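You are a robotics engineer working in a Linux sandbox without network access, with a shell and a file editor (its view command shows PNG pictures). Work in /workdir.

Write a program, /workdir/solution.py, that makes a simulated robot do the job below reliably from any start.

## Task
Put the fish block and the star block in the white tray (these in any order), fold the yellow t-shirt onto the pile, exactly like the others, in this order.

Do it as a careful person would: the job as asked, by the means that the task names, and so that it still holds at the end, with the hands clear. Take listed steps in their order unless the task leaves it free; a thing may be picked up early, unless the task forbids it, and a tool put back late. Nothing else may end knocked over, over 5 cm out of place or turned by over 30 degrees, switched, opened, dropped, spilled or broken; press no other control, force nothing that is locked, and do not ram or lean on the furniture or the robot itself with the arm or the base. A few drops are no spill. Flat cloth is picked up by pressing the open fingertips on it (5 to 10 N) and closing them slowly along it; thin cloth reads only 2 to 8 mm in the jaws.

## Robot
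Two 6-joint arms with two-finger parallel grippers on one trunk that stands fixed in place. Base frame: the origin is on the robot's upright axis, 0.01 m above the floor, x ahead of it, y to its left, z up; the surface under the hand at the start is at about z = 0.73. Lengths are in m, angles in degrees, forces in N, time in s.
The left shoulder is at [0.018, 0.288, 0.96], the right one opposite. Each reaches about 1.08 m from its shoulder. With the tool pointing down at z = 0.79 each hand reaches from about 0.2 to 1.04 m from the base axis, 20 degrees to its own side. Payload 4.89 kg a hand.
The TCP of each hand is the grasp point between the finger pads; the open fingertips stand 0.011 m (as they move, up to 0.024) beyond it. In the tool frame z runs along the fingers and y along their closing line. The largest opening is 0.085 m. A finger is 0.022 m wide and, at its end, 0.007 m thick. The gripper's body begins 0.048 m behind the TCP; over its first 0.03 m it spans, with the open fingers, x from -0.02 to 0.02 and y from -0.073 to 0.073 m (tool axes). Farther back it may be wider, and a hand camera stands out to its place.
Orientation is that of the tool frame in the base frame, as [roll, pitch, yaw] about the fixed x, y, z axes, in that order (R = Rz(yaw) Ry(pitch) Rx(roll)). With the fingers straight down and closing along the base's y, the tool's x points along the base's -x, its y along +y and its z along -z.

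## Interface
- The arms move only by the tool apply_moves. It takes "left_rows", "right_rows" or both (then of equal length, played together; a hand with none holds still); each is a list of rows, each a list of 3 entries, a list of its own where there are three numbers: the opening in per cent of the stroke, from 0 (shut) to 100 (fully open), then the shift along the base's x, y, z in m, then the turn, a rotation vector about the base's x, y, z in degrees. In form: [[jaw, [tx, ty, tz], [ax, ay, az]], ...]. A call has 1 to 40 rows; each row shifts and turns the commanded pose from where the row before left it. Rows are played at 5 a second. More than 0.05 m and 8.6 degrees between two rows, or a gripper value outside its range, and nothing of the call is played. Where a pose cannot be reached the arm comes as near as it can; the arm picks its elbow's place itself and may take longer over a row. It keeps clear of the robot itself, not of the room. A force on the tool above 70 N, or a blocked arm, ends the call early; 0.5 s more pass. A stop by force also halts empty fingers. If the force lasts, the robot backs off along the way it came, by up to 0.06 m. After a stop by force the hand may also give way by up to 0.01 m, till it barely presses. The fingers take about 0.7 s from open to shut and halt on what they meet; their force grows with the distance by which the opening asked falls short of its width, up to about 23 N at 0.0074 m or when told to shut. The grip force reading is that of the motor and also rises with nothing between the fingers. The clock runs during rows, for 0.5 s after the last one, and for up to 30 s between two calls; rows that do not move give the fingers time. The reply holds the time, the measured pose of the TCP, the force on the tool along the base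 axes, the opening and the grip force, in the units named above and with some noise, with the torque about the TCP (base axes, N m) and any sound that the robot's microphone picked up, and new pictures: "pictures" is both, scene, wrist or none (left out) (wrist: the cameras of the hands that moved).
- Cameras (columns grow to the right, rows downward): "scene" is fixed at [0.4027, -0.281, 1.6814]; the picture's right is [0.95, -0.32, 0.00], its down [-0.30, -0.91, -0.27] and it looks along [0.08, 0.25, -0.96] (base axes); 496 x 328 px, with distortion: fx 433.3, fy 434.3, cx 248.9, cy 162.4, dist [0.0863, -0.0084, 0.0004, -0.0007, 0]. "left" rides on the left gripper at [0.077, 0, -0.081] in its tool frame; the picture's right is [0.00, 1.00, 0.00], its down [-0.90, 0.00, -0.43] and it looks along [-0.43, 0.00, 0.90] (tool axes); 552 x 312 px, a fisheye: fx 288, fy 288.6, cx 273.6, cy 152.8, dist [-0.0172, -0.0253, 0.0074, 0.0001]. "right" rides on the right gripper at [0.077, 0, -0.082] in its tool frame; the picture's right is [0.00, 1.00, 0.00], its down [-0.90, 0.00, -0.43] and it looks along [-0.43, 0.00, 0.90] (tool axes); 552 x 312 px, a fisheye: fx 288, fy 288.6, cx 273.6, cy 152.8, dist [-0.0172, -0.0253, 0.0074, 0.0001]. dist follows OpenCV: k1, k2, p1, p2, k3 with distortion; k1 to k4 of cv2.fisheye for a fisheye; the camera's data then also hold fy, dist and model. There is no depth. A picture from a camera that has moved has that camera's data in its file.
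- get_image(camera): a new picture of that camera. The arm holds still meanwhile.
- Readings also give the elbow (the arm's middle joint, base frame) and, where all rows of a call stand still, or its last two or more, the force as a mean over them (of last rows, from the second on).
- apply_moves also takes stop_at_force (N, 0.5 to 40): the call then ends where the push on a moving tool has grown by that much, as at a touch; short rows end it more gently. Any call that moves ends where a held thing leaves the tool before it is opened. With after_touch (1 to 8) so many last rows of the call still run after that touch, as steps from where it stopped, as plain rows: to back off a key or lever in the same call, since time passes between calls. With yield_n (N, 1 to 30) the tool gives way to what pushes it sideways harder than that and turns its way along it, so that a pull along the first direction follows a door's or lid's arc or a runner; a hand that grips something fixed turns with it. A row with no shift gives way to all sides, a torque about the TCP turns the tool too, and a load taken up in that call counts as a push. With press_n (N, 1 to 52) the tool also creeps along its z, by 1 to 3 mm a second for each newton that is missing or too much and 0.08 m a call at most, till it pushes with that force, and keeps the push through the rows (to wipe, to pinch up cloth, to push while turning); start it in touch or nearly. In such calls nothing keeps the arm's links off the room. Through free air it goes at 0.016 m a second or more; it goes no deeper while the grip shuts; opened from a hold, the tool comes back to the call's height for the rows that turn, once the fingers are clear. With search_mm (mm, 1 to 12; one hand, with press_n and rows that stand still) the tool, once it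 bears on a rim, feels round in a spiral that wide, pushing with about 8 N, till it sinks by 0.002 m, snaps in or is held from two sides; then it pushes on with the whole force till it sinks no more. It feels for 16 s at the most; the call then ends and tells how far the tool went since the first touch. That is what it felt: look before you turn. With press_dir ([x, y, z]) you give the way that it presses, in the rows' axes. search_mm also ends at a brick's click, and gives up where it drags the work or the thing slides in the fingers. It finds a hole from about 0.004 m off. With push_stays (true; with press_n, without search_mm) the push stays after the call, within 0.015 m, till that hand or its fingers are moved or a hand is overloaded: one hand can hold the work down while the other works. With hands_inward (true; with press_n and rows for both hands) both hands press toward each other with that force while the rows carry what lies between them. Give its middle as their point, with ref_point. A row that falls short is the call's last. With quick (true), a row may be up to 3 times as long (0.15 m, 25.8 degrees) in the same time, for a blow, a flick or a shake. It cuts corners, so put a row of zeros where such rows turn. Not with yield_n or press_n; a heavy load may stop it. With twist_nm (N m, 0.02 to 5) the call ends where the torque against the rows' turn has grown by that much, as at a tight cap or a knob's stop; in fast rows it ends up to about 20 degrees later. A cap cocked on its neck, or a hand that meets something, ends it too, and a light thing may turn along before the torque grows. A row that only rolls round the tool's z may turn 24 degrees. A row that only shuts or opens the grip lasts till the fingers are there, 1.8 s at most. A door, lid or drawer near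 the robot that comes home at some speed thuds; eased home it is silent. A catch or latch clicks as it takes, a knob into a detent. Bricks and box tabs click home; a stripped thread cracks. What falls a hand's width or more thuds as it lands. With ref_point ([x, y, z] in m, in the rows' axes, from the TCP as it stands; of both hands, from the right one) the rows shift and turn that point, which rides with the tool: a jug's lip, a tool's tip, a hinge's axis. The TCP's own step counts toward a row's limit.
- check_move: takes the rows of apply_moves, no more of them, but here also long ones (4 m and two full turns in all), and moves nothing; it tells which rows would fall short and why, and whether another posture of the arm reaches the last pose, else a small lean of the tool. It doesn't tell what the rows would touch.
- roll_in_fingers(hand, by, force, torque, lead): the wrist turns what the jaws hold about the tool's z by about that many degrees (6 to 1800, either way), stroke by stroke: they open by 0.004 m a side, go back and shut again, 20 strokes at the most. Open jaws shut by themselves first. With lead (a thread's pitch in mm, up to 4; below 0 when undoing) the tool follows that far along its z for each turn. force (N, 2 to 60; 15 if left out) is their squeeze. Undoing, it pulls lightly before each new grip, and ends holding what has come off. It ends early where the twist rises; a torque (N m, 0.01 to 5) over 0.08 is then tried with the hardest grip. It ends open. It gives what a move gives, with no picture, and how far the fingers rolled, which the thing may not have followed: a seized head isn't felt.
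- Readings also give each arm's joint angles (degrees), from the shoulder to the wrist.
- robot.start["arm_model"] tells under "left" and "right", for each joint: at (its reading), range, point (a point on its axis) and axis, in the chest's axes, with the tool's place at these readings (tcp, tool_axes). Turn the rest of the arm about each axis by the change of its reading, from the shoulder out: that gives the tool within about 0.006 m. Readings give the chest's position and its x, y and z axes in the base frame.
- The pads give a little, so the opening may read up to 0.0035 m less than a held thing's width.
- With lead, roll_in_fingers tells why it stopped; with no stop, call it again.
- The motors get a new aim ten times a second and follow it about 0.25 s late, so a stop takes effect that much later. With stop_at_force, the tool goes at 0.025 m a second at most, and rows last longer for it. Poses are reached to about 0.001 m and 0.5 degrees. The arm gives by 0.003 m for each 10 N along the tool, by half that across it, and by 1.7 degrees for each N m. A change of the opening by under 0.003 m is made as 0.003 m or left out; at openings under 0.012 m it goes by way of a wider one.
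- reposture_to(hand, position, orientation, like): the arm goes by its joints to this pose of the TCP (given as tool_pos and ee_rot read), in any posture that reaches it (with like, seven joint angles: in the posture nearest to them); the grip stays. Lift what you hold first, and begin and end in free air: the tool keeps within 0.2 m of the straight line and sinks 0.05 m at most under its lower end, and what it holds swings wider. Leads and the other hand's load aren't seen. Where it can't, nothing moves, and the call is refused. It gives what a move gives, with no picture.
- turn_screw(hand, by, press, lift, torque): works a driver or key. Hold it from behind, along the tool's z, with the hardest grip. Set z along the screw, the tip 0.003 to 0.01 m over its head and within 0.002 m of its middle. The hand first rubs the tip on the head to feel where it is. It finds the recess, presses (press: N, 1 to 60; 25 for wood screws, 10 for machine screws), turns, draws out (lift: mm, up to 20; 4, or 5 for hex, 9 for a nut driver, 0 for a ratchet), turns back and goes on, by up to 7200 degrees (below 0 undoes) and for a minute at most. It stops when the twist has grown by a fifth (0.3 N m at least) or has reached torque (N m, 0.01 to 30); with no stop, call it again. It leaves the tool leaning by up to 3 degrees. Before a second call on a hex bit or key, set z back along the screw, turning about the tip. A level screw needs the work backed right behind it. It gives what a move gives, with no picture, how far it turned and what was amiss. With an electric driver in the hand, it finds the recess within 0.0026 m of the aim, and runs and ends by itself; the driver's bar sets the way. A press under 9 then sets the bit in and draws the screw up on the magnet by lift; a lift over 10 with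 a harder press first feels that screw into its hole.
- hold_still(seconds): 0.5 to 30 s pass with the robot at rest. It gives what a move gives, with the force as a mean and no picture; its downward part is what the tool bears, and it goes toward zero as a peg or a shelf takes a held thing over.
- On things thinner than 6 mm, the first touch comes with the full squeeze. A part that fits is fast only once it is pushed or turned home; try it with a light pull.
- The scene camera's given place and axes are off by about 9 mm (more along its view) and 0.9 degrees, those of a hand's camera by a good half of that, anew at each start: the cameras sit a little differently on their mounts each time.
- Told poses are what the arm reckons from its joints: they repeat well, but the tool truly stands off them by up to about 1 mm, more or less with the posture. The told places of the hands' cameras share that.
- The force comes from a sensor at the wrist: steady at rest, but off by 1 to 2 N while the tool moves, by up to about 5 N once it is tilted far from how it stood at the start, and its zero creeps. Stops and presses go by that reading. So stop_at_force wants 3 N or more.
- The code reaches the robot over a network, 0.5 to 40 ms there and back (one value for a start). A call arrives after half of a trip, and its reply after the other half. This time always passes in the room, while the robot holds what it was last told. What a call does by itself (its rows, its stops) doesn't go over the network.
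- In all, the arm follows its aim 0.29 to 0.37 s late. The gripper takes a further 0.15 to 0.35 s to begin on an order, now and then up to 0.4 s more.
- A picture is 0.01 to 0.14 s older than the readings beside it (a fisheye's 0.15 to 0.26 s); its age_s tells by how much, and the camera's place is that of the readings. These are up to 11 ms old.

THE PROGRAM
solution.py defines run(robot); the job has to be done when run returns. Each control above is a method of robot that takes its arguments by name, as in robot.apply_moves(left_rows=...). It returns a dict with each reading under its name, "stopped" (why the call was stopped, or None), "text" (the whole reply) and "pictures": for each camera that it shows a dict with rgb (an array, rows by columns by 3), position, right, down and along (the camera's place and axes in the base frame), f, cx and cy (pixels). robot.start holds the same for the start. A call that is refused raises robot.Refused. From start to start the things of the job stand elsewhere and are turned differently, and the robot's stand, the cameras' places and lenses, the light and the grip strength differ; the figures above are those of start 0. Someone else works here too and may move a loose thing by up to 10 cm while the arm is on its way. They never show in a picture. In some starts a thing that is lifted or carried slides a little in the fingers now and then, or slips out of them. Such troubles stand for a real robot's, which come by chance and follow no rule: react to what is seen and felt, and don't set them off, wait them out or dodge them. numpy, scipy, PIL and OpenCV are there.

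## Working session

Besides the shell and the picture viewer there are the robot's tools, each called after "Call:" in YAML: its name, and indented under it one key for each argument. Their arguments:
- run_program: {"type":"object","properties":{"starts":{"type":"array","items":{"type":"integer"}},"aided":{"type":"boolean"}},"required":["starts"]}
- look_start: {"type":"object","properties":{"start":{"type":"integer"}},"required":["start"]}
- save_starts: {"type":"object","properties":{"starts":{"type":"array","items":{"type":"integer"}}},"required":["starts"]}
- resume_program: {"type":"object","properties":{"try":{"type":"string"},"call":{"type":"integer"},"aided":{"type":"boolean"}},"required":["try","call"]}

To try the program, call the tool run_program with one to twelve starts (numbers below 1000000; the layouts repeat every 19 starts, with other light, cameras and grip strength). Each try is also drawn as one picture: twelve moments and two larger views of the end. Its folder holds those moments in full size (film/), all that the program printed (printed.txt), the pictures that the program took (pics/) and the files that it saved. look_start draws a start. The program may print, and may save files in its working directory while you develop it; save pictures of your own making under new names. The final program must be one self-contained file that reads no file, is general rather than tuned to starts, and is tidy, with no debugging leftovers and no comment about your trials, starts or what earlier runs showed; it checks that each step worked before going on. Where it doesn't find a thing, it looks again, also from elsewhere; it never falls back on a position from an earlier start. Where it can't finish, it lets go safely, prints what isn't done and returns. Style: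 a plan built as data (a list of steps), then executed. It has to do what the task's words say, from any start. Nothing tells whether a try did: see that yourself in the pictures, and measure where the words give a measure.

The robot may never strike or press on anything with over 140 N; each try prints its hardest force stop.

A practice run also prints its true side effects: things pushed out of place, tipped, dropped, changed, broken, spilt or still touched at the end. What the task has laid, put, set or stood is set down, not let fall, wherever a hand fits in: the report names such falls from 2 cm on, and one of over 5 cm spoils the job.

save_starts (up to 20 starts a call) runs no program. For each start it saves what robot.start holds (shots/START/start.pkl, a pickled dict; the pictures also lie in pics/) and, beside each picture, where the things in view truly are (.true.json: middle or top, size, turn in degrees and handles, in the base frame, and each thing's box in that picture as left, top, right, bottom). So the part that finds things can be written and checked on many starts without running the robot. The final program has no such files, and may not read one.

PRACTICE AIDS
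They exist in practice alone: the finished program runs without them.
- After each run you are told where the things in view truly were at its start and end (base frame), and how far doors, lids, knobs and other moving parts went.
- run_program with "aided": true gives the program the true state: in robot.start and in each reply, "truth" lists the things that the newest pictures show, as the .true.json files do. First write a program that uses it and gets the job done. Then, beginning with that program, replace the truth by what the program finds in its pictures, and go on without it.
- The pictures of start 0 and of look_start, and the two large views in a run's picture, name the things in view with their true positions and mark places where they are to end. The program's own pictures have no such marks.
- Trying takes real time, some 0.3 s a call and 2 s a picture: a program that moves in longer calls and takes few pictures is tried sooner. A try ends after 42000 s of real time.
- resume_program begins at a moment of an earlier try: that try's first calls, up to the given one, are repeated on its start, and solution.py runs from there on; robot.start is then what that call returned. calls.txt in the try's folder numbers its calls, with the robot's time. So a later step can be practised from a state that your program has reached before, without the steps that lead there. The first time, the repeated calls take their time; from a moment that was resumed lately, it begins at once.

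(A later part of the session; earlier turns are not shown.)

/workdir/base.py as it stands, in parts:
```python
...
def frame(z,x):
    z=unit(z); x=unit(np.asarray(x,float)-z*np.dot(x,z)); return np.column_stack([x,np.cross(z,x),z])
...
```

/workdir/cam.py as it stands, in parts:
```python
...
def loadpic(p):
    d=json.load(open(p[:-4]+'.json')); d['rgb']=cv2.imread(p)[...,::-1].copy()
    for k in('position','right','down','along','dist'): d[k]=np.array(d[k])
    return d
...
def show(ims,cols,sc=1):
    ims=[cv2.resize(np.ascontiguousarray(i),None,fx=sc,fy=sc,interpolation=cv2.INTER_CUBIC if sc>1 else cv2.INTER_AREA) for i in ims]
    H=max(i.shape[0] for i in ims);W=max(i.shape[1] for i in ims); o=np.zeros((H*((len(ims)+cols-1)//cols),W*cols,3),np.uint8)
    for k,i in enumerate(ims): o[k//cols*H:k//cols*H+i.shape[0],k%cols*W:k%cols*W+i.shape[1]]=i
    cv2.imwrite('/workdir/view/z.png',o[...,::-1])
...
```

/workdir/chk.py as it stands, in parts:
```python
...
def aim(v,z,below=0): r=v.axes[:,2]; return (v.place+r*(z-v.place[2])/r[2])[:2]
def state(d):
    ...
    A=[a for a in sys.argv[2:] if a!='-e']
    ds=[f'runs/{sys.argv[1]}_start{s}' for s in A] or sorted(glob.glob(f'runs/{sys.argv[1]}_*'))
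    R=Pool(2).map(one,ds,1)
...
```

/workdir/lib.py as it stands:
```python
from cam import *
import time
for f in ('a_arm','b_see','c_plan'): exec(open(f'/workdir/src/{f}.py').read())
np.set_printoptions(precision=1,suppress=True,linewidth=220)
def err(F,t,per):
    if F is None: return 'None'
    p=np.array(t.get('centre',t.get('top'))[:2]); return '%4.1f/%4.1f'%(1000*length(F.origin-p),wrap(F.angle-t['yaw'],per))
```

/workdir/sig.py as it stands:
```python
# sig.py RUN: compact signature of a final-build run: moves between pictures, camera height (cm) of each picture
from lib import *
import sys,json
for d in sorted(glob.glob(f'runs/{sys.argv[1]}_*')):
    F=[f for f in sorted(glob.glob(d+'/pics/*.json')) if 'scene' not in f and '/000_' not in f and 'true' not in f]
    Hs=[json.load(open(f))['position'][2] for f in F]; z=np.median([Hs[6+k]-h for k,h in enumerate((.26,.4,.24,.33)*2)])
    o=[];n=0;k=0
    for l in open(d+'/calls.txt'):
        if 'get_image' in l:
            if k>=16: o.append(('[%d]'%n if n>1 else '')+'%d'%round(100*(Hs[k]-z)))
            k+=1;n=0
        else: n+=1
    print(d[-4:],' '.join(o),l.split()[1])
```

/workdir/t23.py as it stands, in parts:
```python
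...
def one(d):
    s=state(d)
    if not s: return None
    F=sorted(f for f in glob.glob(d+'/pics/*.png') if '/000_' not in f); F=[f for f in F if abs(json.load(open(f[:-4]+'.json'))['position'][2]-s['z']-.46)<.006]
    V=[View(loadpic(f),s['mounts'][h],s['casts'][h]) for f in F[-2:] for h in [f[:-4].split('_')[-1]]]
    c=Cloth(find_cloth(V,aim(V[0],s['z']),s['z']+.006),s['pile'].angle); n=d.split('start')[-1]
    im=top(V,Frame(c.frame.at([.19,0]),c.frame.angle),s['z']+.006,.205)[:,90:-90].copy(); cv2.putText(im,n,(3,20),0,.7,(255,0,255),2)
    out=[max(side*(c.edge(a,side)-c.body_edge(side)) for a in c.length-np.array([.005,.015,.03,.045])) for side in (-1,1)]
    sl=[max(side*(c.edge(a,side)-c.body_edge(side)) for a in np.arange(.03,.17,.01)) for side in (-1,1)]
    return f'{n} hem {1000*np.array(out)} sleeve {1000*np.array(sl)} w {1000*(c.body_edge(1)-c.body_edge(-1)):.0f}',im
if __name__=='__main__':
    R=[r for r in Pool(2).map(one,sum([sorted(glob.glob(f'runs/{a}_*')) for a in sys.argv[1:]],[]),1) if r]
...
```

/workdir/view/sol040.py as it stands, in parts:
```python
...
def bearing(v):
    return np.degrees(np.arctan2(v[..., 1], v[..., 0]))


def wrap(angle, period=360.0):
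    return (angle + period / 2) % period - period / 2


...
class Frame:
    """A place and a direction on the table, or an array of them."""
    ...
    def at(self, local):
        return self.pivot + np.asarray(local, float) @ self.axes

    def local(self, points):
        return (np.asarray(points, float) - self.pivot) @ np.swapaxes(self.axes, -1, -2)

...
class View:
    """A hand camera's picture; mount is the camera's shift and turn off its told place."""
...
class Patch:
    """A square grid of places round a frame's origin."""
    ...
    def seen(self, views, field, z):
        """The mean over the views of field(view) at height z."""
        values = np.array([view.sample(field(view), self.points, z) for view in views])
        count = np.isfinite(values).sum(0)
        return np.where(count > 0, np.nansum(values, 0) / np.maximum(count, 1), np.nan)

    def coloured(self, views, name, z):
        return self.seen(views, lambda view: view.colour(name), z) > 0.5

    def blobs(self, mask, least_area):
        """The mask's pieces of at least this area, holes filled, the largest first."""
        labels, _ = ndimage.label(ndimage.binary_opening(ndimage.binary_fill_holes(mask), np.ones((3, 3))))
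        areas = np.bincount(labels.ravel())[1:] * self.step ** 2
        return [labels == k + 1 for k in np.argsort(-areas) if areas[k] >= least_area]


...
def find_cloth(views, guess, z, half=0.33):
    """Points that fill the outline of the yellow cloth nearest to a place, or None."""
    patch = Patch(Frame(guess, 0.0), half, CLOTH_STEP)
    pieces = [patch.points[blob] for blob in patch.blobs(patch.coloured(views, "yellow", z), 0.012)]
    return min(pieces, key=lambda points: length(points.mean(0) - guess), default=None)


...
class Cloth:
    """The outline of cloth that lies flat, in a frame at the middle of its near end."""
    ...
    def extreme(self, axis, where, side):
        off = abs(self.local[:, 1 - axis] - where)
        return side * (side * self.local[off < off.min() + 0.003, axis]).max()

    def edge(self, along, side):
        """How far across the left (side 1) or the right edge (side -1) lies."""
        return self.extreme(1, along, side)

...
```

Call:
run_program:
  starts: [1024,1025,1026,1027,1028,1029,1030,1031,1032,1033,1034,1035]

```text
start 1024: the program ran to its end; ended at 296 s after 159 calls; force stops 0; side effects: none; picture: runs/041_start1024/film.png
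truly, at the start (base frame, m): fish block middle [0.677, 0.146, 0.754], turned -145.0 degrees; white tray top [0.73, 0.015, 0.744], turned -136.0 degrees; star block middle [0.582, 0.076, 0.754], turned -149.0 degrees; yellow t-shirt middle [0.85, -0.146, 0.774], its own corners (two of the hem, then the upper outer ends) [[0.767, -0.087, 0.744], [0.82, -0.164, 0.742], [0.834, -0.244, 0.744], [0.907, -0.062, 0.741]], the middle of its top edge [0.94, -0.198, 0.751], 23% lying open; print block tray middle [0.73, 0.015, 0.746], turned -136.0 degrees; boat block middle [0.722, -0.042, 0.758], turned -136.0 degrees
truly, at the end (base frame, m): fish block middle [0.737, 0.069, 0.758], turned -136.0 degrees; white tray top [0.729, 0.016, 0.744], turned -136.0 degrees; star block middle [0.675, 0.009, 0.758], turned -136.0 degrees; yellow t-shirt middle [1.101, 0.419, 0.799], its own corners (two of the hem, then the upper outer ends) [[1.163, 0.35, 0.794], [1.092, 0.325, 0.802], [1.059, 0.39, 0.794], [1.143, 0.438, 0.794]], the middle of its top edge [1.124, 0.332, 0.793], 28% lying open

start 1025: the program ran to its end; ended at 288 s after 159 calls; force stops 0; side effects: none; picture: runs/041_start1025/film.png
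truly, at the start (base frame, m): fish block middle [0.699, -0.028, 0.749], turned 143.0 degrees; white tray top [0.571, -0.067, 0.739], turned 133.0 degrees; star block middle [0.634, 0.042, 0.749], turned 135.0 degrees; yellow t-shirt middle [0.447, -0.243, 0.769], its own corners (two of the hem, then the upper outer ends) [[0.495, -0.153, 0.738], [0.426, -0.214, 0.736], [0.348, -0.239, 0.739], [0.538, -0.288, 0.736]], the middle of its top edge [0.408, -0.338, 0.746], 23% lying open; print block tray middle [0.571, -0.067, 0.74], turned 133.0 degrees; boat block middle [0.515, -0.058, 0.753], turned 133.0 degrees
truly, at the end (base frame, m): fish block middle [0.626, -0.075, 0.753], turned 134.0 degrees; white tray top [0.572, -0.066, 0.739], turned 133.0 degrees; star block middle [0.566, -0.013, 0.753], turned 133.0 degrees; yellow t-shirt middle [0.972, -0.541, 0.793], its own corners (two of the hem, then the upper outer ends) [[0.961, -0.62, 0.797], [0.91, -0.6, 0.791], [0.925, -0.517, 0.789], [1.002, -0.571, 0.791]], the middle of its top edge [0.934, -0.631, 0.783], 28% lying open

start 1026: the program ran to its end; ended at 305 s after 167 calls; force stops 0; side effects: none; picture: runs/041_start1026/film.png
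truly, at the start (base frame, m): fish block middle [0.74, -0.066, 0.755], turned 130.0 degrees; white tray top [0.607, -0.126, 0.745], turned 135.0 degrees; star block middle [0.65, 0.019, 0.755], turned 164.0 degrees; yellow t-shirt middle [0.457, -0.282, 0.775], its own corners (two of the hem, then the upper outer ends) [[0.508, -0.193, 0.744], [0.437, -0.253, 0.742], [0.357, -0.274, 0.745], [0.546, -0.331, 0.742]], the middle of its top edge [0.413, -0.375, 0.752], 23% lying open; boat block middle [0.551, -0.119, 0.759], turned 135.0 degrees; print block tray middle [0.607, -0.126, 0.747], turned 135.0 degrees
truly, at the end (base frame, m): fish block middle [0.66, -0.133, 0.759], turned 133.0 degrees; white tray top [0.607, -0.124, 0.745], turned 134.0 degrees; star block middle [0.6, -0.069, 0.759], turned 133.0 degrees; yellow t-shirt middle [1.03, -0.508, 0.799], its own corners (two of the hem, then the upper outer ends) [[0.978, -0.552, 0.794], [0.959, -0.509, 0.797], [1.002, -0.476, 0.794], [1.013, -0.531, 0.801]], the middle of its top edge [0.931, -0.522, 0.787], 29% lying open; boat block middle [0.55, -0.115, 0.759], turned 134.0 degrees

start 1027: the program ran to its end; ended at 315 s after 167 calls; force stops 0; side effects: none; picture: runs/041_start1027/film.png
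truly, at the start (base frame, m): fish block middle [0.659, 0.144, 0.759], turned -140.0 degrees; white tray top [0.731, 0.049, 0.749], turned -144.0 degrees; star block middle [0.573, 0.113, 0.759], turned -146.0 degrees; yellow t-shirt middle [0.815, -0.163, 0.779], its own corners (two of the hem, then the upper outer ends) [[0.732, -0.103, 0.749], [0.784, -0.18, 0.747], [0.798, -0.261, 0.749], [0.872, -0.079, 0.746]], the middle of its top edge [0.904, -0.215, 0.756], 23% lying open; boat block middle [0.715, -0.006, 0.763], turned -144.0 degrees
truly, at the end (base frame, m): fish block middle [0.747, 0.1, 0.763], turned -144.0 degrees; white tray top [0.732, 0.048, 0.749], turned -144.0 degrees; star block middle [0.676, 0.049, 0.763], turned -144.0 degrees; yellow t-shirt middle [1.069, 0.492, 0.803], its own corners (two of the hem, then the upper outer ends) [[1.146, 0.49, 0.802], [1.119, 0.428, 0.803], [1.056, 0.45, 0.799], [1.099, 0.526, 0.798]], the middle of its top edge [1.158, 0.456, 0.793], 27% lying open

start 1028: the program ran to its end; ended at 292 s after 159 calls; force stops 0; side effects: none; picture: runs/041_start1028/film.png
truly, at the start (base frame, m): fish block middle [0.632, 0.133, 0.75], turned -122.0 degrees; white tray top [0.734, 0.051, 0.74], turned -124.0 degrees; star block middle [0.575, 0.047, 0.75], turned -133.0 degrees; yellow t-shirt middle [0.885, -0.113, 0.769], its own corners (two of the hem, then the upper outer ends) [[0.783, -0.107, 0.739], [0.868, -0.144, 0.737], [0.922, -0.205, 0.74], [0.889, -0.012, 0.737]], the middle of its top edge [0.988, -0.11, 0.746], 23% lying open; folded yellow t-shirt middle [0.882, 0.575, 0.77], turned -113.0 degrees; folded yellow t-shirt middle [0.881, 0.575, 0.75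], turned -114.0 degrees; stock tray middle [0.882, 0.572, 0.741], turned -114.0 degrees; print block tray middle [0.734, 0.051, 0.741], turned -124.0 degrees
truly, at the end (base frame, m): fish block middle [0.731, 0.103, 0.754], turned -124.0 degrees; white tray top [0.735, 0.051, 0.74], turned -124.0 degrees; star block middle [0.683, 0.033, 0.754], turned -124.0 degrees; yellow t-shirt middle [0.875, 0.573, 0.793], its own corners (two of the hem, then the upper outer ends) [[0.968, 0.569, 0.791], [0.924, 0.491, 0.792], [0.862, 0.542, 0.791], [0.901, 0.58, 0.792]], the middle of its top edge [0.961, 0.532, 0.789], 28% lying open

start 1029: the program ran to its end; ended at 88 s after 63 calls; force stops 0; side effects: none; picture: runs/041_start1029/film.png
truly, at the start (base frame, m): fish block middle [0.746, -0.515, 0.753], turned 159.0 degrees; white tray top [0.672, -0.647, 0.743], turned 173.0 degrees; star block middle [0.658, -0.512, 0.753], turned 173.0 degrees; yellow t-shirt middle [0.601, -0.832, 0.773], its own corners (two of the hem, then the upper outer ends) [[0.59, -0.731, 0.742], [0.567, -0.82, 0.74], [0.516, -0.885, 0.743], [0.701, -0.819, 0.74]], the middle of its top edge [0.621, -0.933, 0.75], 23% lying open; boat block middle [0.623, -0.676, 0.757], turned 173.0 degrees; print block tray middle [0.672, -0.647, 0.744], turned 173.0 degrees
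truly, at the end (base frame, m): fish block middle [0.718, -0.62, 0.757], turned 173.0 degrees; white tray top [0.672, -0.647, 0.743], turned 173.0 degrees; star block middle [0.633, -0.609, 0.757], turned 173.0 degrees; yellow t-shirt middle [0.601, -0.832, 0.773], its own corners (two of the hem, then the upper outer ends) [[0.59, -0.731, 0.742], [0.567, -0.82, 0.74], [0.516, -0.885, 0.743], [0.701, -0.819, 0.74]], the middle of its top edge [0.621, -0.933, 0.75], 23% lying open; boat block middle [0.623, -0.676, 0.757], turned 173.0 degrees; print block tray middle [0.672, -0.647, 0.744], turned 173.0 degrees
Not done: make room for folding: there is no room on the table where both hands can fold.
Not done: spread the shirt.
Not done: lay the shirt flat.
Not done: fold the first side in.
Not done: fold the second side in.
Not done: fold the shirt across.
Not done: slide the pile near.
Not done: lay the shirt on the pile.
Not done: check that the shirt lies like the others.
Not done: check that the blocks are still in the tray.

start 1030: the program ran to its end; ended at 294 s after 159 calls; force stops 0; side effects: none; picture: runs/041_start1030/film.png
truly, at the start (base frame, m): fish block middle [0.638, 0.094, 0.749], turned -116.0 degrees; white tray top [0.757, 0.036, 0.739], turned -120.0 degrees; star block middle [0.586, 0.017, 0.749], turned -107.0 degrees; yellow t-shirt middle [0.875, -0.159, 0.769], its own corners (two of the hem, then the upper outer ends) [[0.779, -0.125, 0.738], [0.85, -0.184, 0.736], [0.886, -0.258, 0.739], [0.907, -0.062, 0.736]], the middle of its top edge [0.975, -0.184, 0.746], 23% lying open; print block tray middle [0.757, 0.036, 0.74], turned -120.0 degrees; boat block middle [0.764, -0.02, 0.753], turned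 -120.0 degrees
truly, at the end (base frame, m): fish block middle [0.709, 0.014, 0.753], turned -119.0 degrees; white tray top [0.759, 0.036, 0.739], turned -120.0 degrees; star block middle [0.753, 0.088, 0.753], turned -119.0 degrees; yellow t-shirt middle [1.038, 0.521, 0.794], its own corners (two of the hem, then the upper outer ends) [[1.124, 0.55, 0.801], [1.107, 0.476, 0.788], [1.055, 0.496, 0.787], [1.034, 0.57, 0.789]], the middle of its top edge [1.135, 0.522, 0.79], 27% lying open

start 1031: the program ran to its end; ended at 295 s after 159 calls; force stops 0; side effects: none; picture: runs/041_start1031/film.png
truly, at the start (base frame, m): fish block middle [0.512, 0.181, 0.755], turned 179.0 degrees; white tray top [0.47, 0.035, 0.746], turned -179.0 degrees; star block middle [0.383, 0.163, 0.755], turned 156.0 degrees; yellow t-shirt middle [0.469, -0.171, 0.775], its own corners (two of the hem, then the upper outer ends) [[0.438, -0.074, 0.745], [0.434, -0.166, 0.743], [0.397, -0.24, 0.746], [0.565, -0.137, 0.743]], the middle of its top edge [0.51, -0.266, 0.752], 23% lying open; print block tray middle [0.47, 0.035, 0.747], turned -179.0 degrees; boat block middle [0.426, -0.001, 0.759], turned -179.0 degrees
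truly, at the end (base frame, m): fish block middle [0.512, 0.07, 0.759], turned -179.0 degrees; white tray top [0.469, 0.037, 0.746], turned -179.0 degrees; star block middle [0.425, 0.069, 0.759], turned -179.0 degrees; yellow t-shirt middle [1.016, 0.1, 0.799], its own corners (two of the hem, then the upper outer ends) [[1.075, 0.041, 0.797], [1.022, 0.024, 0.796], [0.968, 0.074, 0.795], [1.055, 0.105, 0.801]], the middle of its top edge [1.052, 0.007, 0.789], 29% lying open

start 1032: the program ran to its end; ended at 295 s after 167 calls; force stops 0; side effects: none; picture: runs/041_start1032/film.png
truly, at the start (base frame, m): fish block middle [0.58, -0.216, 0.751], turned 171.0 degrees; white tray top [0.569, -0.343, 0.741], turned -174.0 degrees; star block middle [0.495, -0.207, 0.751], turned -165.0 degrees; yellow t-shirt middle [0.528, -0.561, 0.771], its own corners (two of the hem, then the upper outer ends) [[0.494, -0.465, 0.74], [0.493, -0.557, 0.738], [0.457, -0.632, 0.741], [0.623, -0.526, 0.738]], the middle of its top edge [0.57, -0.655, 0.748], 23% lying open; boat block middle [0.527, -0.383, 0.755], turned -174.0 degrees; print block tray middle [0.569, -0.343, 0.742], turned -174.0 degrees
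truly, at the end (base frame, m): fish block middle [0.608, -0.307, 0.755], turned -174.0 degrees; white tray top [0.568, -0.345, 0.741], turned -174.0 degrees; star block middle [0.521, -0.316, 0.755], turned -174.0 degrees; yellow t-shirt middle [1.084, -0.219, 0.795], its own corners (two of the hem, then the upper outer ends) [[1.152, -0.253, 0.804], [1.096, -0.297, 0.79], [1.048, -0.253, 0.79], [1.107, -0.22, 0.794]], the middle of its top edge [1.149, -0.29, 0.783], 28% lying open; boat block middle [0.527, -0.384, 0.755], turned -174.0 degrees; print block tray middle [0.568, -0.345, 0.742], turned -174.0 degrees

start 1033: the program ran to its end; ended at 294 s after 159 calls; force stops 0; side effects: none; picture: runs/041_start1033/film.png
truly, at the start (base frame, m): fish block middle [0.732, -0.076, 0.752], turned 124.0 degrees; white tray top [0.617, -0.139, 0.742], turned 133.0 degrees; star block middle [0.688, 0.019, 0.752], turned 106.0 degrees; yellow t-shirt middle [0.474, -0.278, 0.772], its own corners (two of the hem, then the upper outer ends) [[0.523, -0.189, 0.742], [0.453, -0.249, 0.74], [0.374, -0.271, 0.742], [0.563, -0.326, 0.739]], the middle of its top edge [0.431, -0.372, 0.749], 23% lying open; boat block middle [0.561, -0.129, 0.756], turned 133.0 degrees; print block tray middle [0.617, -0.139, 0.744], turned 133.0 degrees
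truly, at the end (base frame, m): fish block middle [0.671, -0.147, 0.756], turned 133.0 degrees; white tray top [0.619, -0.137, 0.742], turned 132.0 degrees; star block middle [0.612, -0.084, 0.756], turned 133.0 degrees; yellow t-shirt middle [1.035, -0.621, 0.796], its own corners (two of the hem, then the upper outer ends) [[1.009, -0.705, 0.792], [0.953, -0.654, 0.795], [0.991, -0.579, 0.792], [1.042, -0.642, 0.788]], the middle of its top edge [0.973, -0.693, 0.786], 28% lying open; boat block middle [0.562, -0.127, 0.756], turned 132.0 degrees

start 1034: the program ran to its end; ended at 307 s after 159 calls; force stops 0; side effects: none; picture: runs/041_start1034/film.png
truly, at the start (base frame, m): fish block middle [0.613, 0.036, 0.75], turned -143.0 degrees; white tray top [0.646, -0.094, 0.74], turned -142.0 degrees; star block middle [0.548, -0.012, 0.75], turned -134.0 degrees; yellow t-shirt middle [0.74, -0.287, 0.77], its own corners (two of the hem, then the upper outer ends) [[0.651, -0.236, 0.739], [0.71, -0.307, 0.738], [0.732, -0.386, 0.74], [0.788, -0.198, 0.737]], the middle of its top edge [0.833, -0.33, 0.747], 23% lying open; print block tray middle [0.646, -0.094, 0.742], turned -142.0 degrees; boat block middle [0.632, -0.149, 0.754], turned -142.0 degrees
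truly, at the end (base frame, m): fish block middle [0.663, -0.044, 0.754], turned -141.0 degrees; white tray top [0.651, -0.099, 0.74], turned -142.0 degrees; star block middle [0.595, -0.098, 0.754], turned -141.0 degrees; yellow t-shirt middle [0.999, 0.35, 0.795], its own corners (two of the hem, then the upper outer ends) [[1.064, 0.326, 0.794], [1.01, 0.278, 0.797], [0.968, 0.319, 0.789], [1.042, 0.347, 0.792]], the middle of its top edge [1.063, 0.271, 0.788], 29% lying open; boat block middle [0.637, -0.152, 0.754], turned -142.0 degrees

start 1035: the program ran to its end; ended at 297 s after 159 calls; force stops 0; side effects: none; picture: runs/041_start1035/film.png
truly, at the start (base frame, m): fish block middle [0.667, 0.152, 0.751], turned -147.0 degrees; white tray top [0.775, 0.058, 0.741], turned -142.0 degrees; star block middle [0.601, 0.109, 0.751], turned -144.0 degrees; yellow t-shirt middle [0.863, -0.157, 0.771], its own corners (two of the hem, then the upper outer ends) [[0.773, -0.109, 0.74], [0.834, -0.178, 0.738], [0.858, -0.257, 0.741], [0.909, -0.067, 0.738]], the middle of its top edge [0.958, -0.198, 0.748], 23% lying open; print block tray middle [0.775, 0.058, 0.742], turned -142.0 degrees; boat block middle [0.761, 0.003, 0.755], turned -142.0 degrees
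truly, at the end (base frame, m): fish block middle [0.789, 0.109, 0.755], turned -142.0 degrees; white tray top [0.775, 0.057, 0.741], turned -142.0 degrees; star block middle [0.719, 0.055, 0.755], turned -142.0 degrees; yellow t-shirt middle [1.111, 0.468, 0.794], its own corners (two of the hem, then the upper outer ends) [[1.203, 0.474, 0.792], [1.173, 0.41, 0.792], [1.113, 0.41, 0.792], [1.14, 0.498, 0.793]], the middle of its top edge [1.2, 0.435, 0.783], 28% lying open
```

```bash
cd /workdir; OMP_NUM_THREADS=1 python sig.py 041 | cut -c1-200; OMP_NUM_THREADS=1 python chk.py 041
```

```text
1024 36 30 24 [7]30 30 24 [7]30 42 30 [6]30 42 [5]46 46 [5]46 46 [5]46 46 [5]46 46 [5]38 36 36 [6]36 36 36 36 [5]40 40 36 36 [6]36 36 30 [6]30 30 296.3
1025 36 30 24 [7]30 30 24 [7]30 42 30 [6]30 42 [5]46 46 [5]46 46 [5]46 46 [5]46 46 [5]38 36 36 [6]36 36 36 36 [5]40 40 36 36 [6]36 36 30 [6]30 30 288.3
1026 36 30 24 [7]30 30 24 [5]30 24 [7]30 42 30 [6]30 42 [5]46 46 [5]46 46 [5]46 46 [5]46 46 [5]38 36 36 [6]36 36 36 36 [5]40 40 36 36 [6]36 36 30 [6]30 30 304.6
1027 36 30 24 [5]30 24 [7]30 30 24 [7]30 42 30 [6]30 42 [5]46 46 [5]46 46 [5]46 46 [5]46 46 [5]38 36 36 [6]36 36 36 36 [5]40 40 36 36 [6]36 36 30 [6]30 30 314.9
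1028 36 30 24 [7]30 30 24 [7]30 42 30 [6]30 42 [5]46 46 [5]46 46 [5]46 46 [5]46 46 [5]38 36 36 [6]36 36 36 36 [5]40 40 36 36 [6]36 36 30 [6]30 30 291.9
1029 36 30 24 [7]30 30 24 [7]30 42 30 88.4
1030 36 30 24 [7]30 30 24 [7]30 42 30 [6]30 42 [5]46 46 [5]46 46 [5]46 46 [5]46 46 [5]38 36 36 [6]36 36 36 36 [5]40 40 36 36 [6]36 36 30 [6]30 30 293.6
1031 36 30 24 [7]30 30 24 [7]30 42 30 [6]30 42 [5]46 46 [5]46 46 [5]46 46 [5]46 46 [5]38 36 36 [6]36 36 36 36 [5]40 40 36 36 [6]36 36 30 [6]30 30 295.3
1032 36 30 24 [7]30 30 24 [7]30 42 30 [6]30 42 [5]42 42 [5]46 46 [5]46 46 [5]46 46 [5]46 46 [5]38 36 36 [6]36 36 36 36 [5]40 40 36 36 [6]36 36 30 [6]30 30 295.4
1033 36 30 24 [7]30 30 24 [7]30 42 30 [6]30 42 [5]46 46 [5]46 46 [5]46 46 [5]46 46 [5]38 36 36 [6]36 36 36 36 [5]40 40 36 36 [6]36 36 30 [6]30 30 294.3
1034 36 30 24 [7]30 30 24 [7]30 42 30 [6]30 42 [5]46 46 [5]46 46 [5]46 46 [5]46 46 [5]38 36 36 [6]36 36 36 36 [5]40 40 36 36 [6]36 36 30 [6]30 30 306.6
1035 36 30 24 [7]30 30 24 [7]30 42 30 [6]30 42 [5]46 46 [5]46 46 [5]46 46 [5]46 46 [5]38 36 36 [6]36 36 36 36 [5]40 40 36 36 [6]36 36 30 [6]30 30 297.2
1024 rear,side,front,side [-3. -2.  1.  2.] size [196. 181.] | at home [-4. -2.  4.  8.]
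1025 rear,side,front,side [-4.  1.  1. -0.] size [196. 181.] | at home [-5.  2.  3. -0.]
1026 rear,side,front,side [-6.  2. 10. -1.] size [204. 181.] | at home [-3. -1. 10. -0.]
1027 rear,side,front,side [-0. -5. -1. -3.] size [198. 172.] | at home [-2. -5.  3. -0.]
1028 rear,side,front,side [-3.  6.  3. -2.] size [198. 184.] | at home [-5.  7.  5. -1.]
1029 no stack
1030 rear,side,front,side [-4. -4.  1.  4.] size [196. 180.] | at home [-7. -6.  4.  8.]
1031 rear,side,front,side [-1. -4. 10. 15.] size [208. 191.] | at home [-1. -6.  8. 16.]
1032 rear,side,front,side [-2. -0. -3. -1.] size [194. 178.] | at home [-1.  1. -0.  3.]
1033 rear,side,front,side [-6.  4.  6. -0.] size [199. 184.] | at home [-4.  2.  6.  3.]
1034 rear,side,front,side [-3. -4. 13.  9.] size [208. 184.] | at home [-2. -6. 14.  9.]
1035 rear,side,front,side [-6. -4.  7. -3.] size [200. 173.] | at home [-5. -3.  9. -2.]
```

View /workdir/view/z.png

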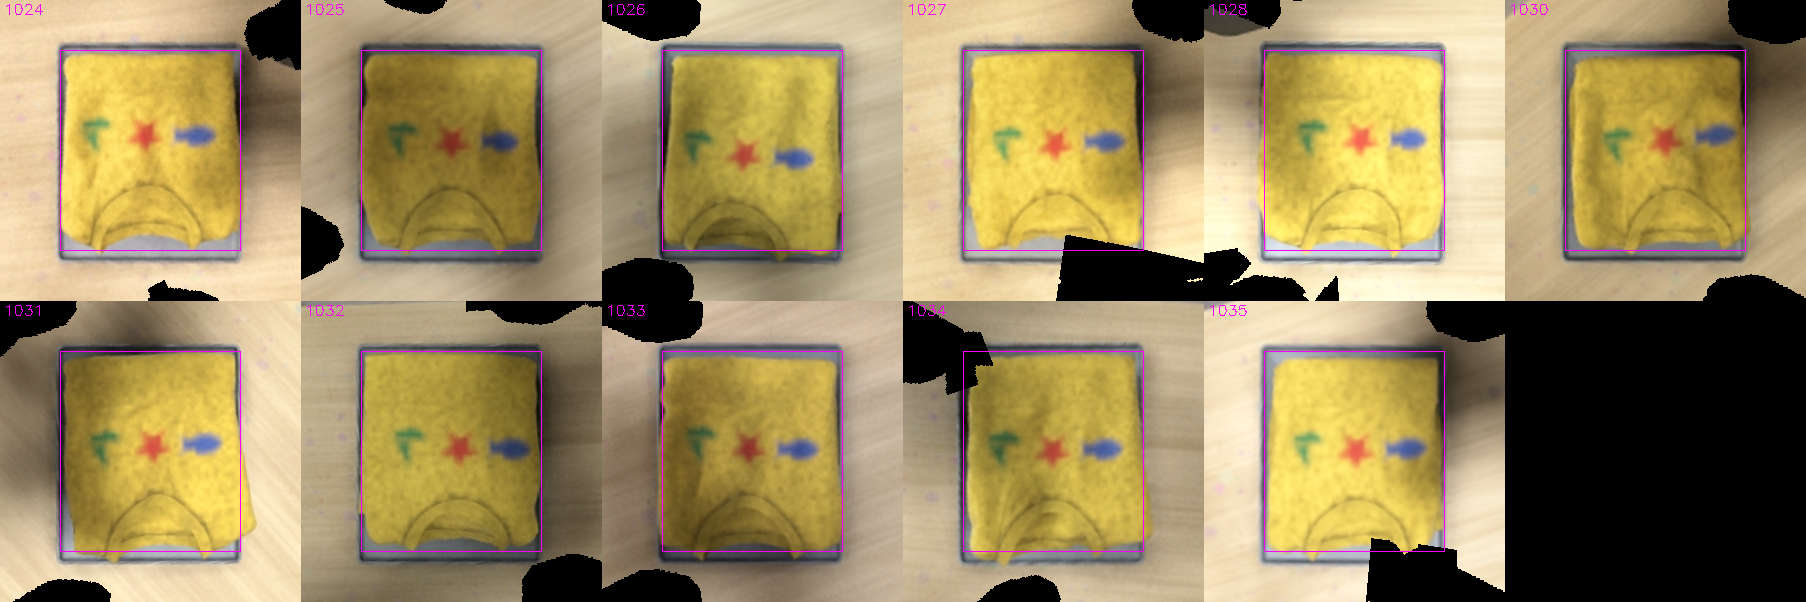

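```bash
cd /workdir && cat t23.py; cat cam.py | head -60; cat > stg.py <<'E'
# stg.py RUN starts: top views of each folding stage of a final-build run
from chk import *
def stages(d):
    s=state(d); z=s['z']; m=s['mounts']; c=s['casts']
    P=[(f[:-4].split('_')[-1],loadpic(f)) for f in sorted(glob.glob(d+'/pics/*.png')) if 'scene' not in f and '/000_' not in f]
    V=lambda k:View(P[k][1],m[P[k][0]],c[P[k][0]]); H=np.array([p['position'][2]-z for _,p in P])
    ks=[k for k in range(20,len(P)) if abs(H[k]-.46)<.006]; flat=[[V(a),V(b)] for a,b in zip(ks[::2],ks[1::2])]
    pk=[V(k) for k in range(ks[-1],len(P)) if abs(H[k]-.38)<.006][:1]
    return s,flat,pk
def top2(views,F,z,half,step=.0012):
    p=Patch(F,half,step); im=np.dstack([p.seen(views,lambda v:v.picture['rgb'][...,c].astype('f4'),z) for c in range(3)]); return np.ascontiguousarray(np.nan_to_num(im).astype('u1'))
def row(d):
    s,flat,pk=stages(d); z=s['z']; g=aim(flat[-1][0],z); st=find_cloth(flat[-1],g,z+.006); P=find_cloth(pk,aim(pk[0],z),z+.012)
    C=Cloth(st,bearing(P.mean(0)-st.mean(0))); F=Frame(C.frame.at([.185,0]),C.frame.angle)
    ims=[top2(v,F,z+.005,.22) for v in flat[-3:]]+[top2(pk,F,z+.012,.22),top2(s['after'][:1],Frame(s['pile'].at([-.09,0]),s['pile'].angle),z+.054,.22)]
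    cv2.putText(ims[0],d[-4:],(3,14),0,.5,(255,0,255),1); return ims
if __name__=='__main__':
    show(sum(Pool(2).map(row,[f'runs/{sys.argv[1]}_start{s}' for s in sys.argv[2:]],1),[]),5)
E
OMP_NUM_THREADS=1 python stg.py 041 1031 1034 1026 1030
```

```text
# t23.py RUN..: the strip after both side folds; how far the hem end sticks out of the crease lines
from chk import *
def one(d):
    s=state(d)
    if not s: return None
    F=sorted(f for f in glob.glob(d+'/pics/*.png') if '/000_' not in f); F=[f for f in F if abs(json.load(open(f[:-4]+'.json'))['position'][2]-s['z']-.46)<.006]
    V=[View(loadpic(f),s['mounts'][h],s['casts'][h]) for f in F[-2:] for h in [f[:-4].split('_')[-1]]]
    c=Cloth(find_cloth(V,aim(V[0],s['z']),s['z']+.006),s['pile'].angle); n=d.split('start')[-1]
    im=top(V,Frame(c.frame.at([.19,0]),c.frame.angle),s['z']+.006,.205)[:,90:-90].copy(); cv2.putText(im,n,(3,20),0,.7,(255,0,255),2)
    out=[max(side*(c.edge(a,side)-c.body_edge(side)) for a in c.length-np.array([.005,.015,.03,.045])) for side in (-1,1)]
    sl=[max(side*(c.edge(a,side)-c.body_edge(side)) for a in np.arange(.03,.17,.01)) for side in (-1,1)]
    return f'{n} hem {1000*np.array(out)} sleeve {1000*np.array(sl)} w {1000*(c.body_edge(1)-c.body_edge(-1)):.0f}',im
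if __name__=='__main__':
    R=[r for r in Pool(2).map(one,sum([sorted(glob.glob(f'runs/{a}_*')) for a in sys.argv[1:]],[]),1) if r]
    for t,_ in R: print(t)
    show([r[1] for r in R],12,.68)
import numpy as np, cv2, pickle, json, glob
def project(pic,P):
    d=np.asarray(P,float)-np.asarray(pic['position'])
    x,y,z=d@np.asarray(pic['right']),d@np.asarray(pic['down']),d@np.asarray(pic['along'])
    k=pic['dist']
    if pic['model']=='fisheye':
        r=np.hypot(x,y)+1e-9; th=np.arctan2(r,z); t2=th*th
        s=th*(1+t2*(k[0]+t2*(k[1]+t2*(k[2]+t2*k[3]))))/r
        u,v=x*s,y*s; ok=th<1.15
    else:
        ok=z>0.05; z=np.where(ok,z,1); a,b=x/z,y/z; r2=a*a+b*b; ok=ok&(r2<1.5)
        g=1+r2*(k[0]+r2*(k[1]+r2*k[4]))
        u=a*g+2*k[2]*a*b+k[3]*(r2+2*a*a); v=b*g+k[2]*(r2+2*b*b)+2*k[3]*a*b
    u=u*pic['f']+pic['cx']; v=v*pic['fy']+pic['cy']
    h,w=pic['rgb'].shape[:2]
    return u,v,ok&(u>=0)&(v>=0)&(u<=w-1)&(v<=h-1)
def ortho(pic,z,x0,x1,y0,y1,res):
    xs=np.arange(x1,x0,-res); ys=np.arange(y1,y0,-res)
    X,Y=np.meshgrid(xs,ys,indexing='ij')
    u,v,ok=project(pic,np.stack([X,Y,np.full_like(X,z)],-1))
    im=cv2.remap(pic['rgb'],u.astype('f4'),v.astype('f4'),cv2.INTER_CUBIC)
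    im[~ok]=0
    return im,ok
def start(i): return pickle.load(open(f'/workdir/shots/{i}/start.pkl','rb'))
def truth(i):
    th={}
    for f in glob.glob(f'/workdir/shots/{i}/pics/*.true.json'):
        for t in json.load(open(f))['things']: th[t['name']]=t
    return th
def loadpic(p):
    d=json.load(open(p[:-4]+'.json')); d['rgb']=cv2.imread(p)[...,::-1].copy()
    for k in('position','right','down','along','dist'): d[k]=np.array(d[k])
    return d
def survey(i): return pickle.load(open(f'/workdir/runs/00{6 if i<10 else 7}_start{i}/survey.pkl','rb'))
def D(i): return pickle.load(open(glob.glob(f'/workdir/runs/0[12][019]_start{i}/D.pkl')[0],'rb'))
DS=[i for i in range(19,38) if i not in(26,28)]
def show(ims,cols,sc=1):
    ims=[cv2.resize(np.ascontiguousarray(i),None,fx=sc,fy=sc,interpolation=cv2.INTER_CUBIC if sc>1 else cv2.INTER_AREA) for i in ims]
    H=max(i.shape[0] for i in ims);W=max(i.shape[1] for i in ims); o=np.zeros((H*((len(ims)+cols-1)//cols),W*cols,3),np.uint8)
    for k,i in enumerate(ims): o[k//cols*H:k//cols*H+i.shape[0],k%cols*W:k%cols*W+i.shape[1]]=i
    cv2.imwrite('/workdir/view/z.png',o[...,::-1])
GS=[301,83,327,46,376,39,40,54,45,374,14,300]
def G(i): return pickle.load(open(f'/workdir/runs/031_start{i}/G.pkl','rb'))
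```

View /workdir/view/z.png

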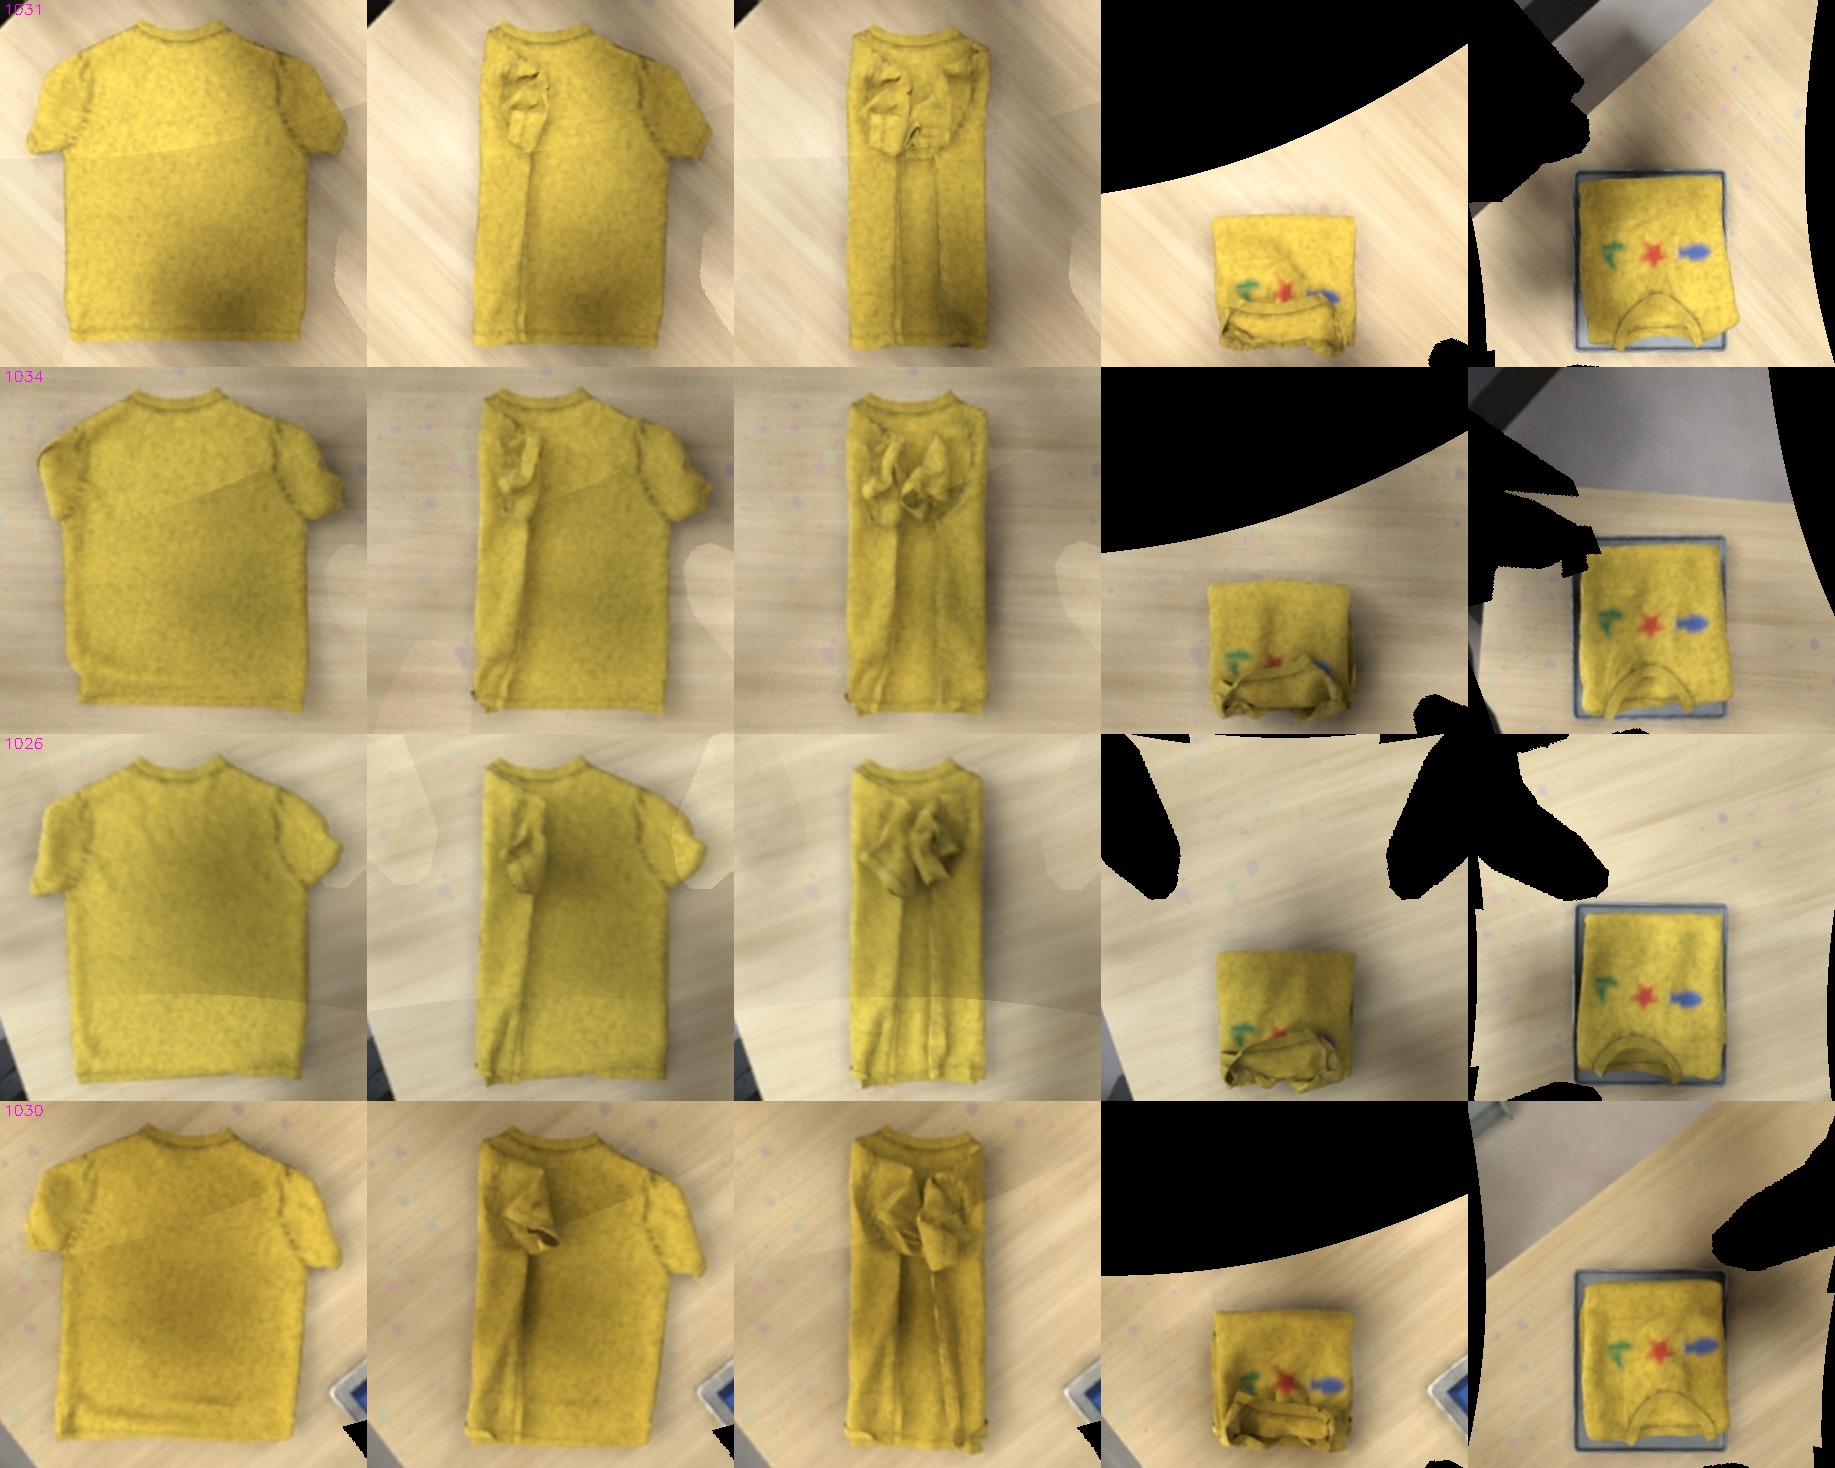

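```bash
cd /workdir && cat > t25.py <<'E'
# t25.py RUN..: collar offset (mm, + = toward first-folded side) in flat shirt, strip, packet and on the pile; stick-out from own box
from stg import *
def peaks(c):
    L=c.local; o=[]
    for s in (1,-1):
        q=L[(s*L[:,1]>.02)&(s*L[:,1]<.09)]; a=q[:,0].min(); o.append(q[q[:,0]<a+.004].mean(0))
    return np.array(o)
def marks(views,F,z):
    p=Patch(F,.13,.001); r,b=p.seen(views,lambda v:v.red,z),p.seen(views,lambda v:v.blue,z)
    sh=p.blobs(p.coloured(views,'yellow',z),.015)[0]; ins=ndimage.binary_erosion(ndimage.binary_closing(sh,iterations=12),iterations=3)
    return [p.local[m&ins].mean(0) for m in((b>.05)&(r<-.05),r>.5,(r<-.15)&(b<-.25))]
def stick(P):
    best=None
    for a in np.arange(-10,10.1,1):
        L=Frame(P.mean(0),a).local(P); c=Cloth.__new__(Cloth); c.local=L
        e=np.array([[np.median([s*c.extreme(ax,w,s) for w in np.linspace(-.07,.07,15)]) for s in(1,-1)] for ax in(0,1)])
        out=np.array([[(s*L[:,ax]).max() for s in(1,-1)] for ax in(0,1)])
        area=out.sum(1).prod()
        if best is None or area<best[0]: best=(area,a,(out-e).ravel())
    return best[1:]
def one(d):
    if not state(d): return None
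    s,flat,pk=stages(d); z=s['z']; g=aim(flat[-1][0],z); P=find_cloth(pk,aim(pk[0],z),z+.012)
    S=[find_cloth(v,g,z+.005) for v in flat[-3:]]; a=bearing(P.mean(0)-S[2].mean(0)); C=[Cloth(p,a) for p in S]
    first=-np.sign(C[0].frame.local(S[1].mean(0))[1]); pe=peaks(C[2])
    gaps=[sd*(C[2].edge(.06,sd)-pe[:,1].mean()) for sd in(first,-first)]
    fish,star,boat=marks(s['after'],s['pile'],z+.054); o=s['pile'].local(find_cloth(s['after'],s['pile'].origin,z+.054)); sl=wrap(bearing(boat-fish)+90)
    f2,s2,b2=marks(pk,Frame(P.mean(0),C[2].frame.angle),z+.02)
    ang,out=stick(o)
    return d[5:8]+'_'+d.split('start')[-1],np.r_[first,1000*first*peaks(C[0])[:,1].mean(),1000*first*pe[:,1].mean(),1000*np.array(gaps),1000*first*s2[1],1000*first*(star[1]-o[:,1].mean()),first*sl,1000*first*(star[1]-o[:,1].mean()+.09*np.radians(sl)),ang,1000*out]
if __name__=='__main__':
    R=[r for r in Pool(2).map(one,sum([sorted(glob.glob(f'runs/{a}_*')) for a in sys.argv[1:]],[]),1) if r]
    print('first flat strip gap1 gap2 pkstar star slope collar | boxangle out(front rear l r)')
    for n,v in R: print('%-9s'%n,*['%4.0f'%x for x in v])
    A=np.array([v for _,v in R]); print('mean     ',*['%4.1f'%x for x in np.nanmean(A,0)]); print('sd       ',*['%4.1f'%x for x in np.nanstd(A,0)])
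E
OMP_NUM_THREADS=1 python t25.py 035 040 041 2>&1 | tail -50
```

```text
/workdir/t25.py:11: RuntimeWarning: Mean of empty slice.
  return [p.local[m&ins].mean(0) for m in((b>.05)&(r<-.05),r>.5,(r<-.15)&(b<-.25))]
numpy/_core/_methods.py:136: RuntimeWarning: invalid value encountered in divide
  ret = um.true_divide(
/workdir/t25.py:11: RuntimeWarning: Mean of empty slice.
  return [p.local[m&ins].mean(0) for m in((b>.05)&(r<-.05),r>.5,(r<-.15)&(b<-.25))]
numpy/_core/_methods.py:136: RuntimeWarning: invalid value encountered in divide
  ret = um.true_divide(
first flat strip gap1 gap2 pkstar star slope collar | boxangle out(front rear l r)
035_1000    -1    4    7   75   88    4   -1    5    7    2   12    3    2    3
035_1001    -1   -3   -7   90   74   -3   -4    1   -3    1    6    1    3    3
035_1002    -1  -13  -12   94   70   -8   -9    3   -4   -1   10    3    3    6
035_1003     1   -2    2   81   87    0    5   -1    3    0    7    1    2    4
035_1004    -1   -7  -10   92   70   -7  -10   -0  -10    1    6    0    3    3
035_1005    -1    2    6   78   90    1   -0    3    5    0    9    1    3    1
035_1006    -1    3   -0   83   80   -7   -5    5    2    2    7    3    4    3
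035_1007    -1    5   18   66  103    8    9    5   17    4   10    3    3    4
035_1008    -1    3    9   73   91    5    4    4   11    1    5    3    8    2
035_1009    -1   -4    5   77   89    6    0    0    1    1   11    1    1    3
035_1011    -1   -4    1   76   80    4   -0    1    2    2    5    3    3    8
040_1012    -1    2    0   82   82   -1   -1    6    8   -1    9    1    6    3
040_1013    -1    5   19   63  104   10   11    7   22    1   10    1    9    5
040_1014    -1  -10   -9   90   72   -8   -5    3   -0    0    9    2    3    4
040_1015    -1    2   -4   82   73   -3   -4   -0   -4    1   10    1    2    3
040_1016    -1   -1    1   76   79   -2   -1    3    4   -1    8    1    7    2
040_1017    -1   -2    3   81   87   -2   -1    4    5    1    8    2    3    4
040_1018    -1   -1    4   76   83   -4   -5    4    1   -1    6    2    6    2
040_1019    -1   -3    7   78   92    5    5    4   11    2   10    0    2    8
040_1020    -1   -7   -2   82   81   -1    1    2    4    1    8    1    6    2
040_1021    -1    6    7   75   91   -0    1    4    7    2   11    1    8    4
040_1022     1  -14  -14   94   65   -2   -3   -8  -16   -3    9    1   11    2
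040_1023    -1    3    2   78   82    1    3    8   15   -7    9    4   12    1
041_1024    -1    4    6   73   86    3    6    4   12    1   10    2    3    4
041_1025    -1    7   -3   84   79   -2   -2    5    6    0    9    1    5    1
041_1026    -1    4   10   69   89    9    9   10   25   -1   10    1    4    4
041_1027    -1    4    6   72   85    0   -1    2    2    0    8    1    2    2
041_1028    -1   -0   -2   83   81   -5  -10    4   -4   -1   10    1    3    3
041_1030    -1  -10   -9   90   70   -4   -7   -3  -12    2    7    1    2    1
041_1031    -1    6    4   78   91    1    1    0    2    3    9    1   11    3
041_1032    -1    6   -2   85   79  -10  -10    5   -1    0    5    0    2    3
041_1033    -1    4    2   81   86   -1    0    7   11    0   10    1    5    2
041_1034    -1    4    9   75   93    8    3    3    8    4   11    2    6    3
041_1035    -1   -3   -4   84   74   -3   -1    3    4   -1    8    1    2    1
mean      -0.9 -0.4  1.5 79.9 83.1 -0.2 -0.7  3.1  4.1  0.4  8.6  1.5  4.5  3.2
sd         0.5  5.7  7.5  7.3  8.9  5.1  5.3  3.2  8.6  2.0  1.9  0.9  2.8  1.7
```

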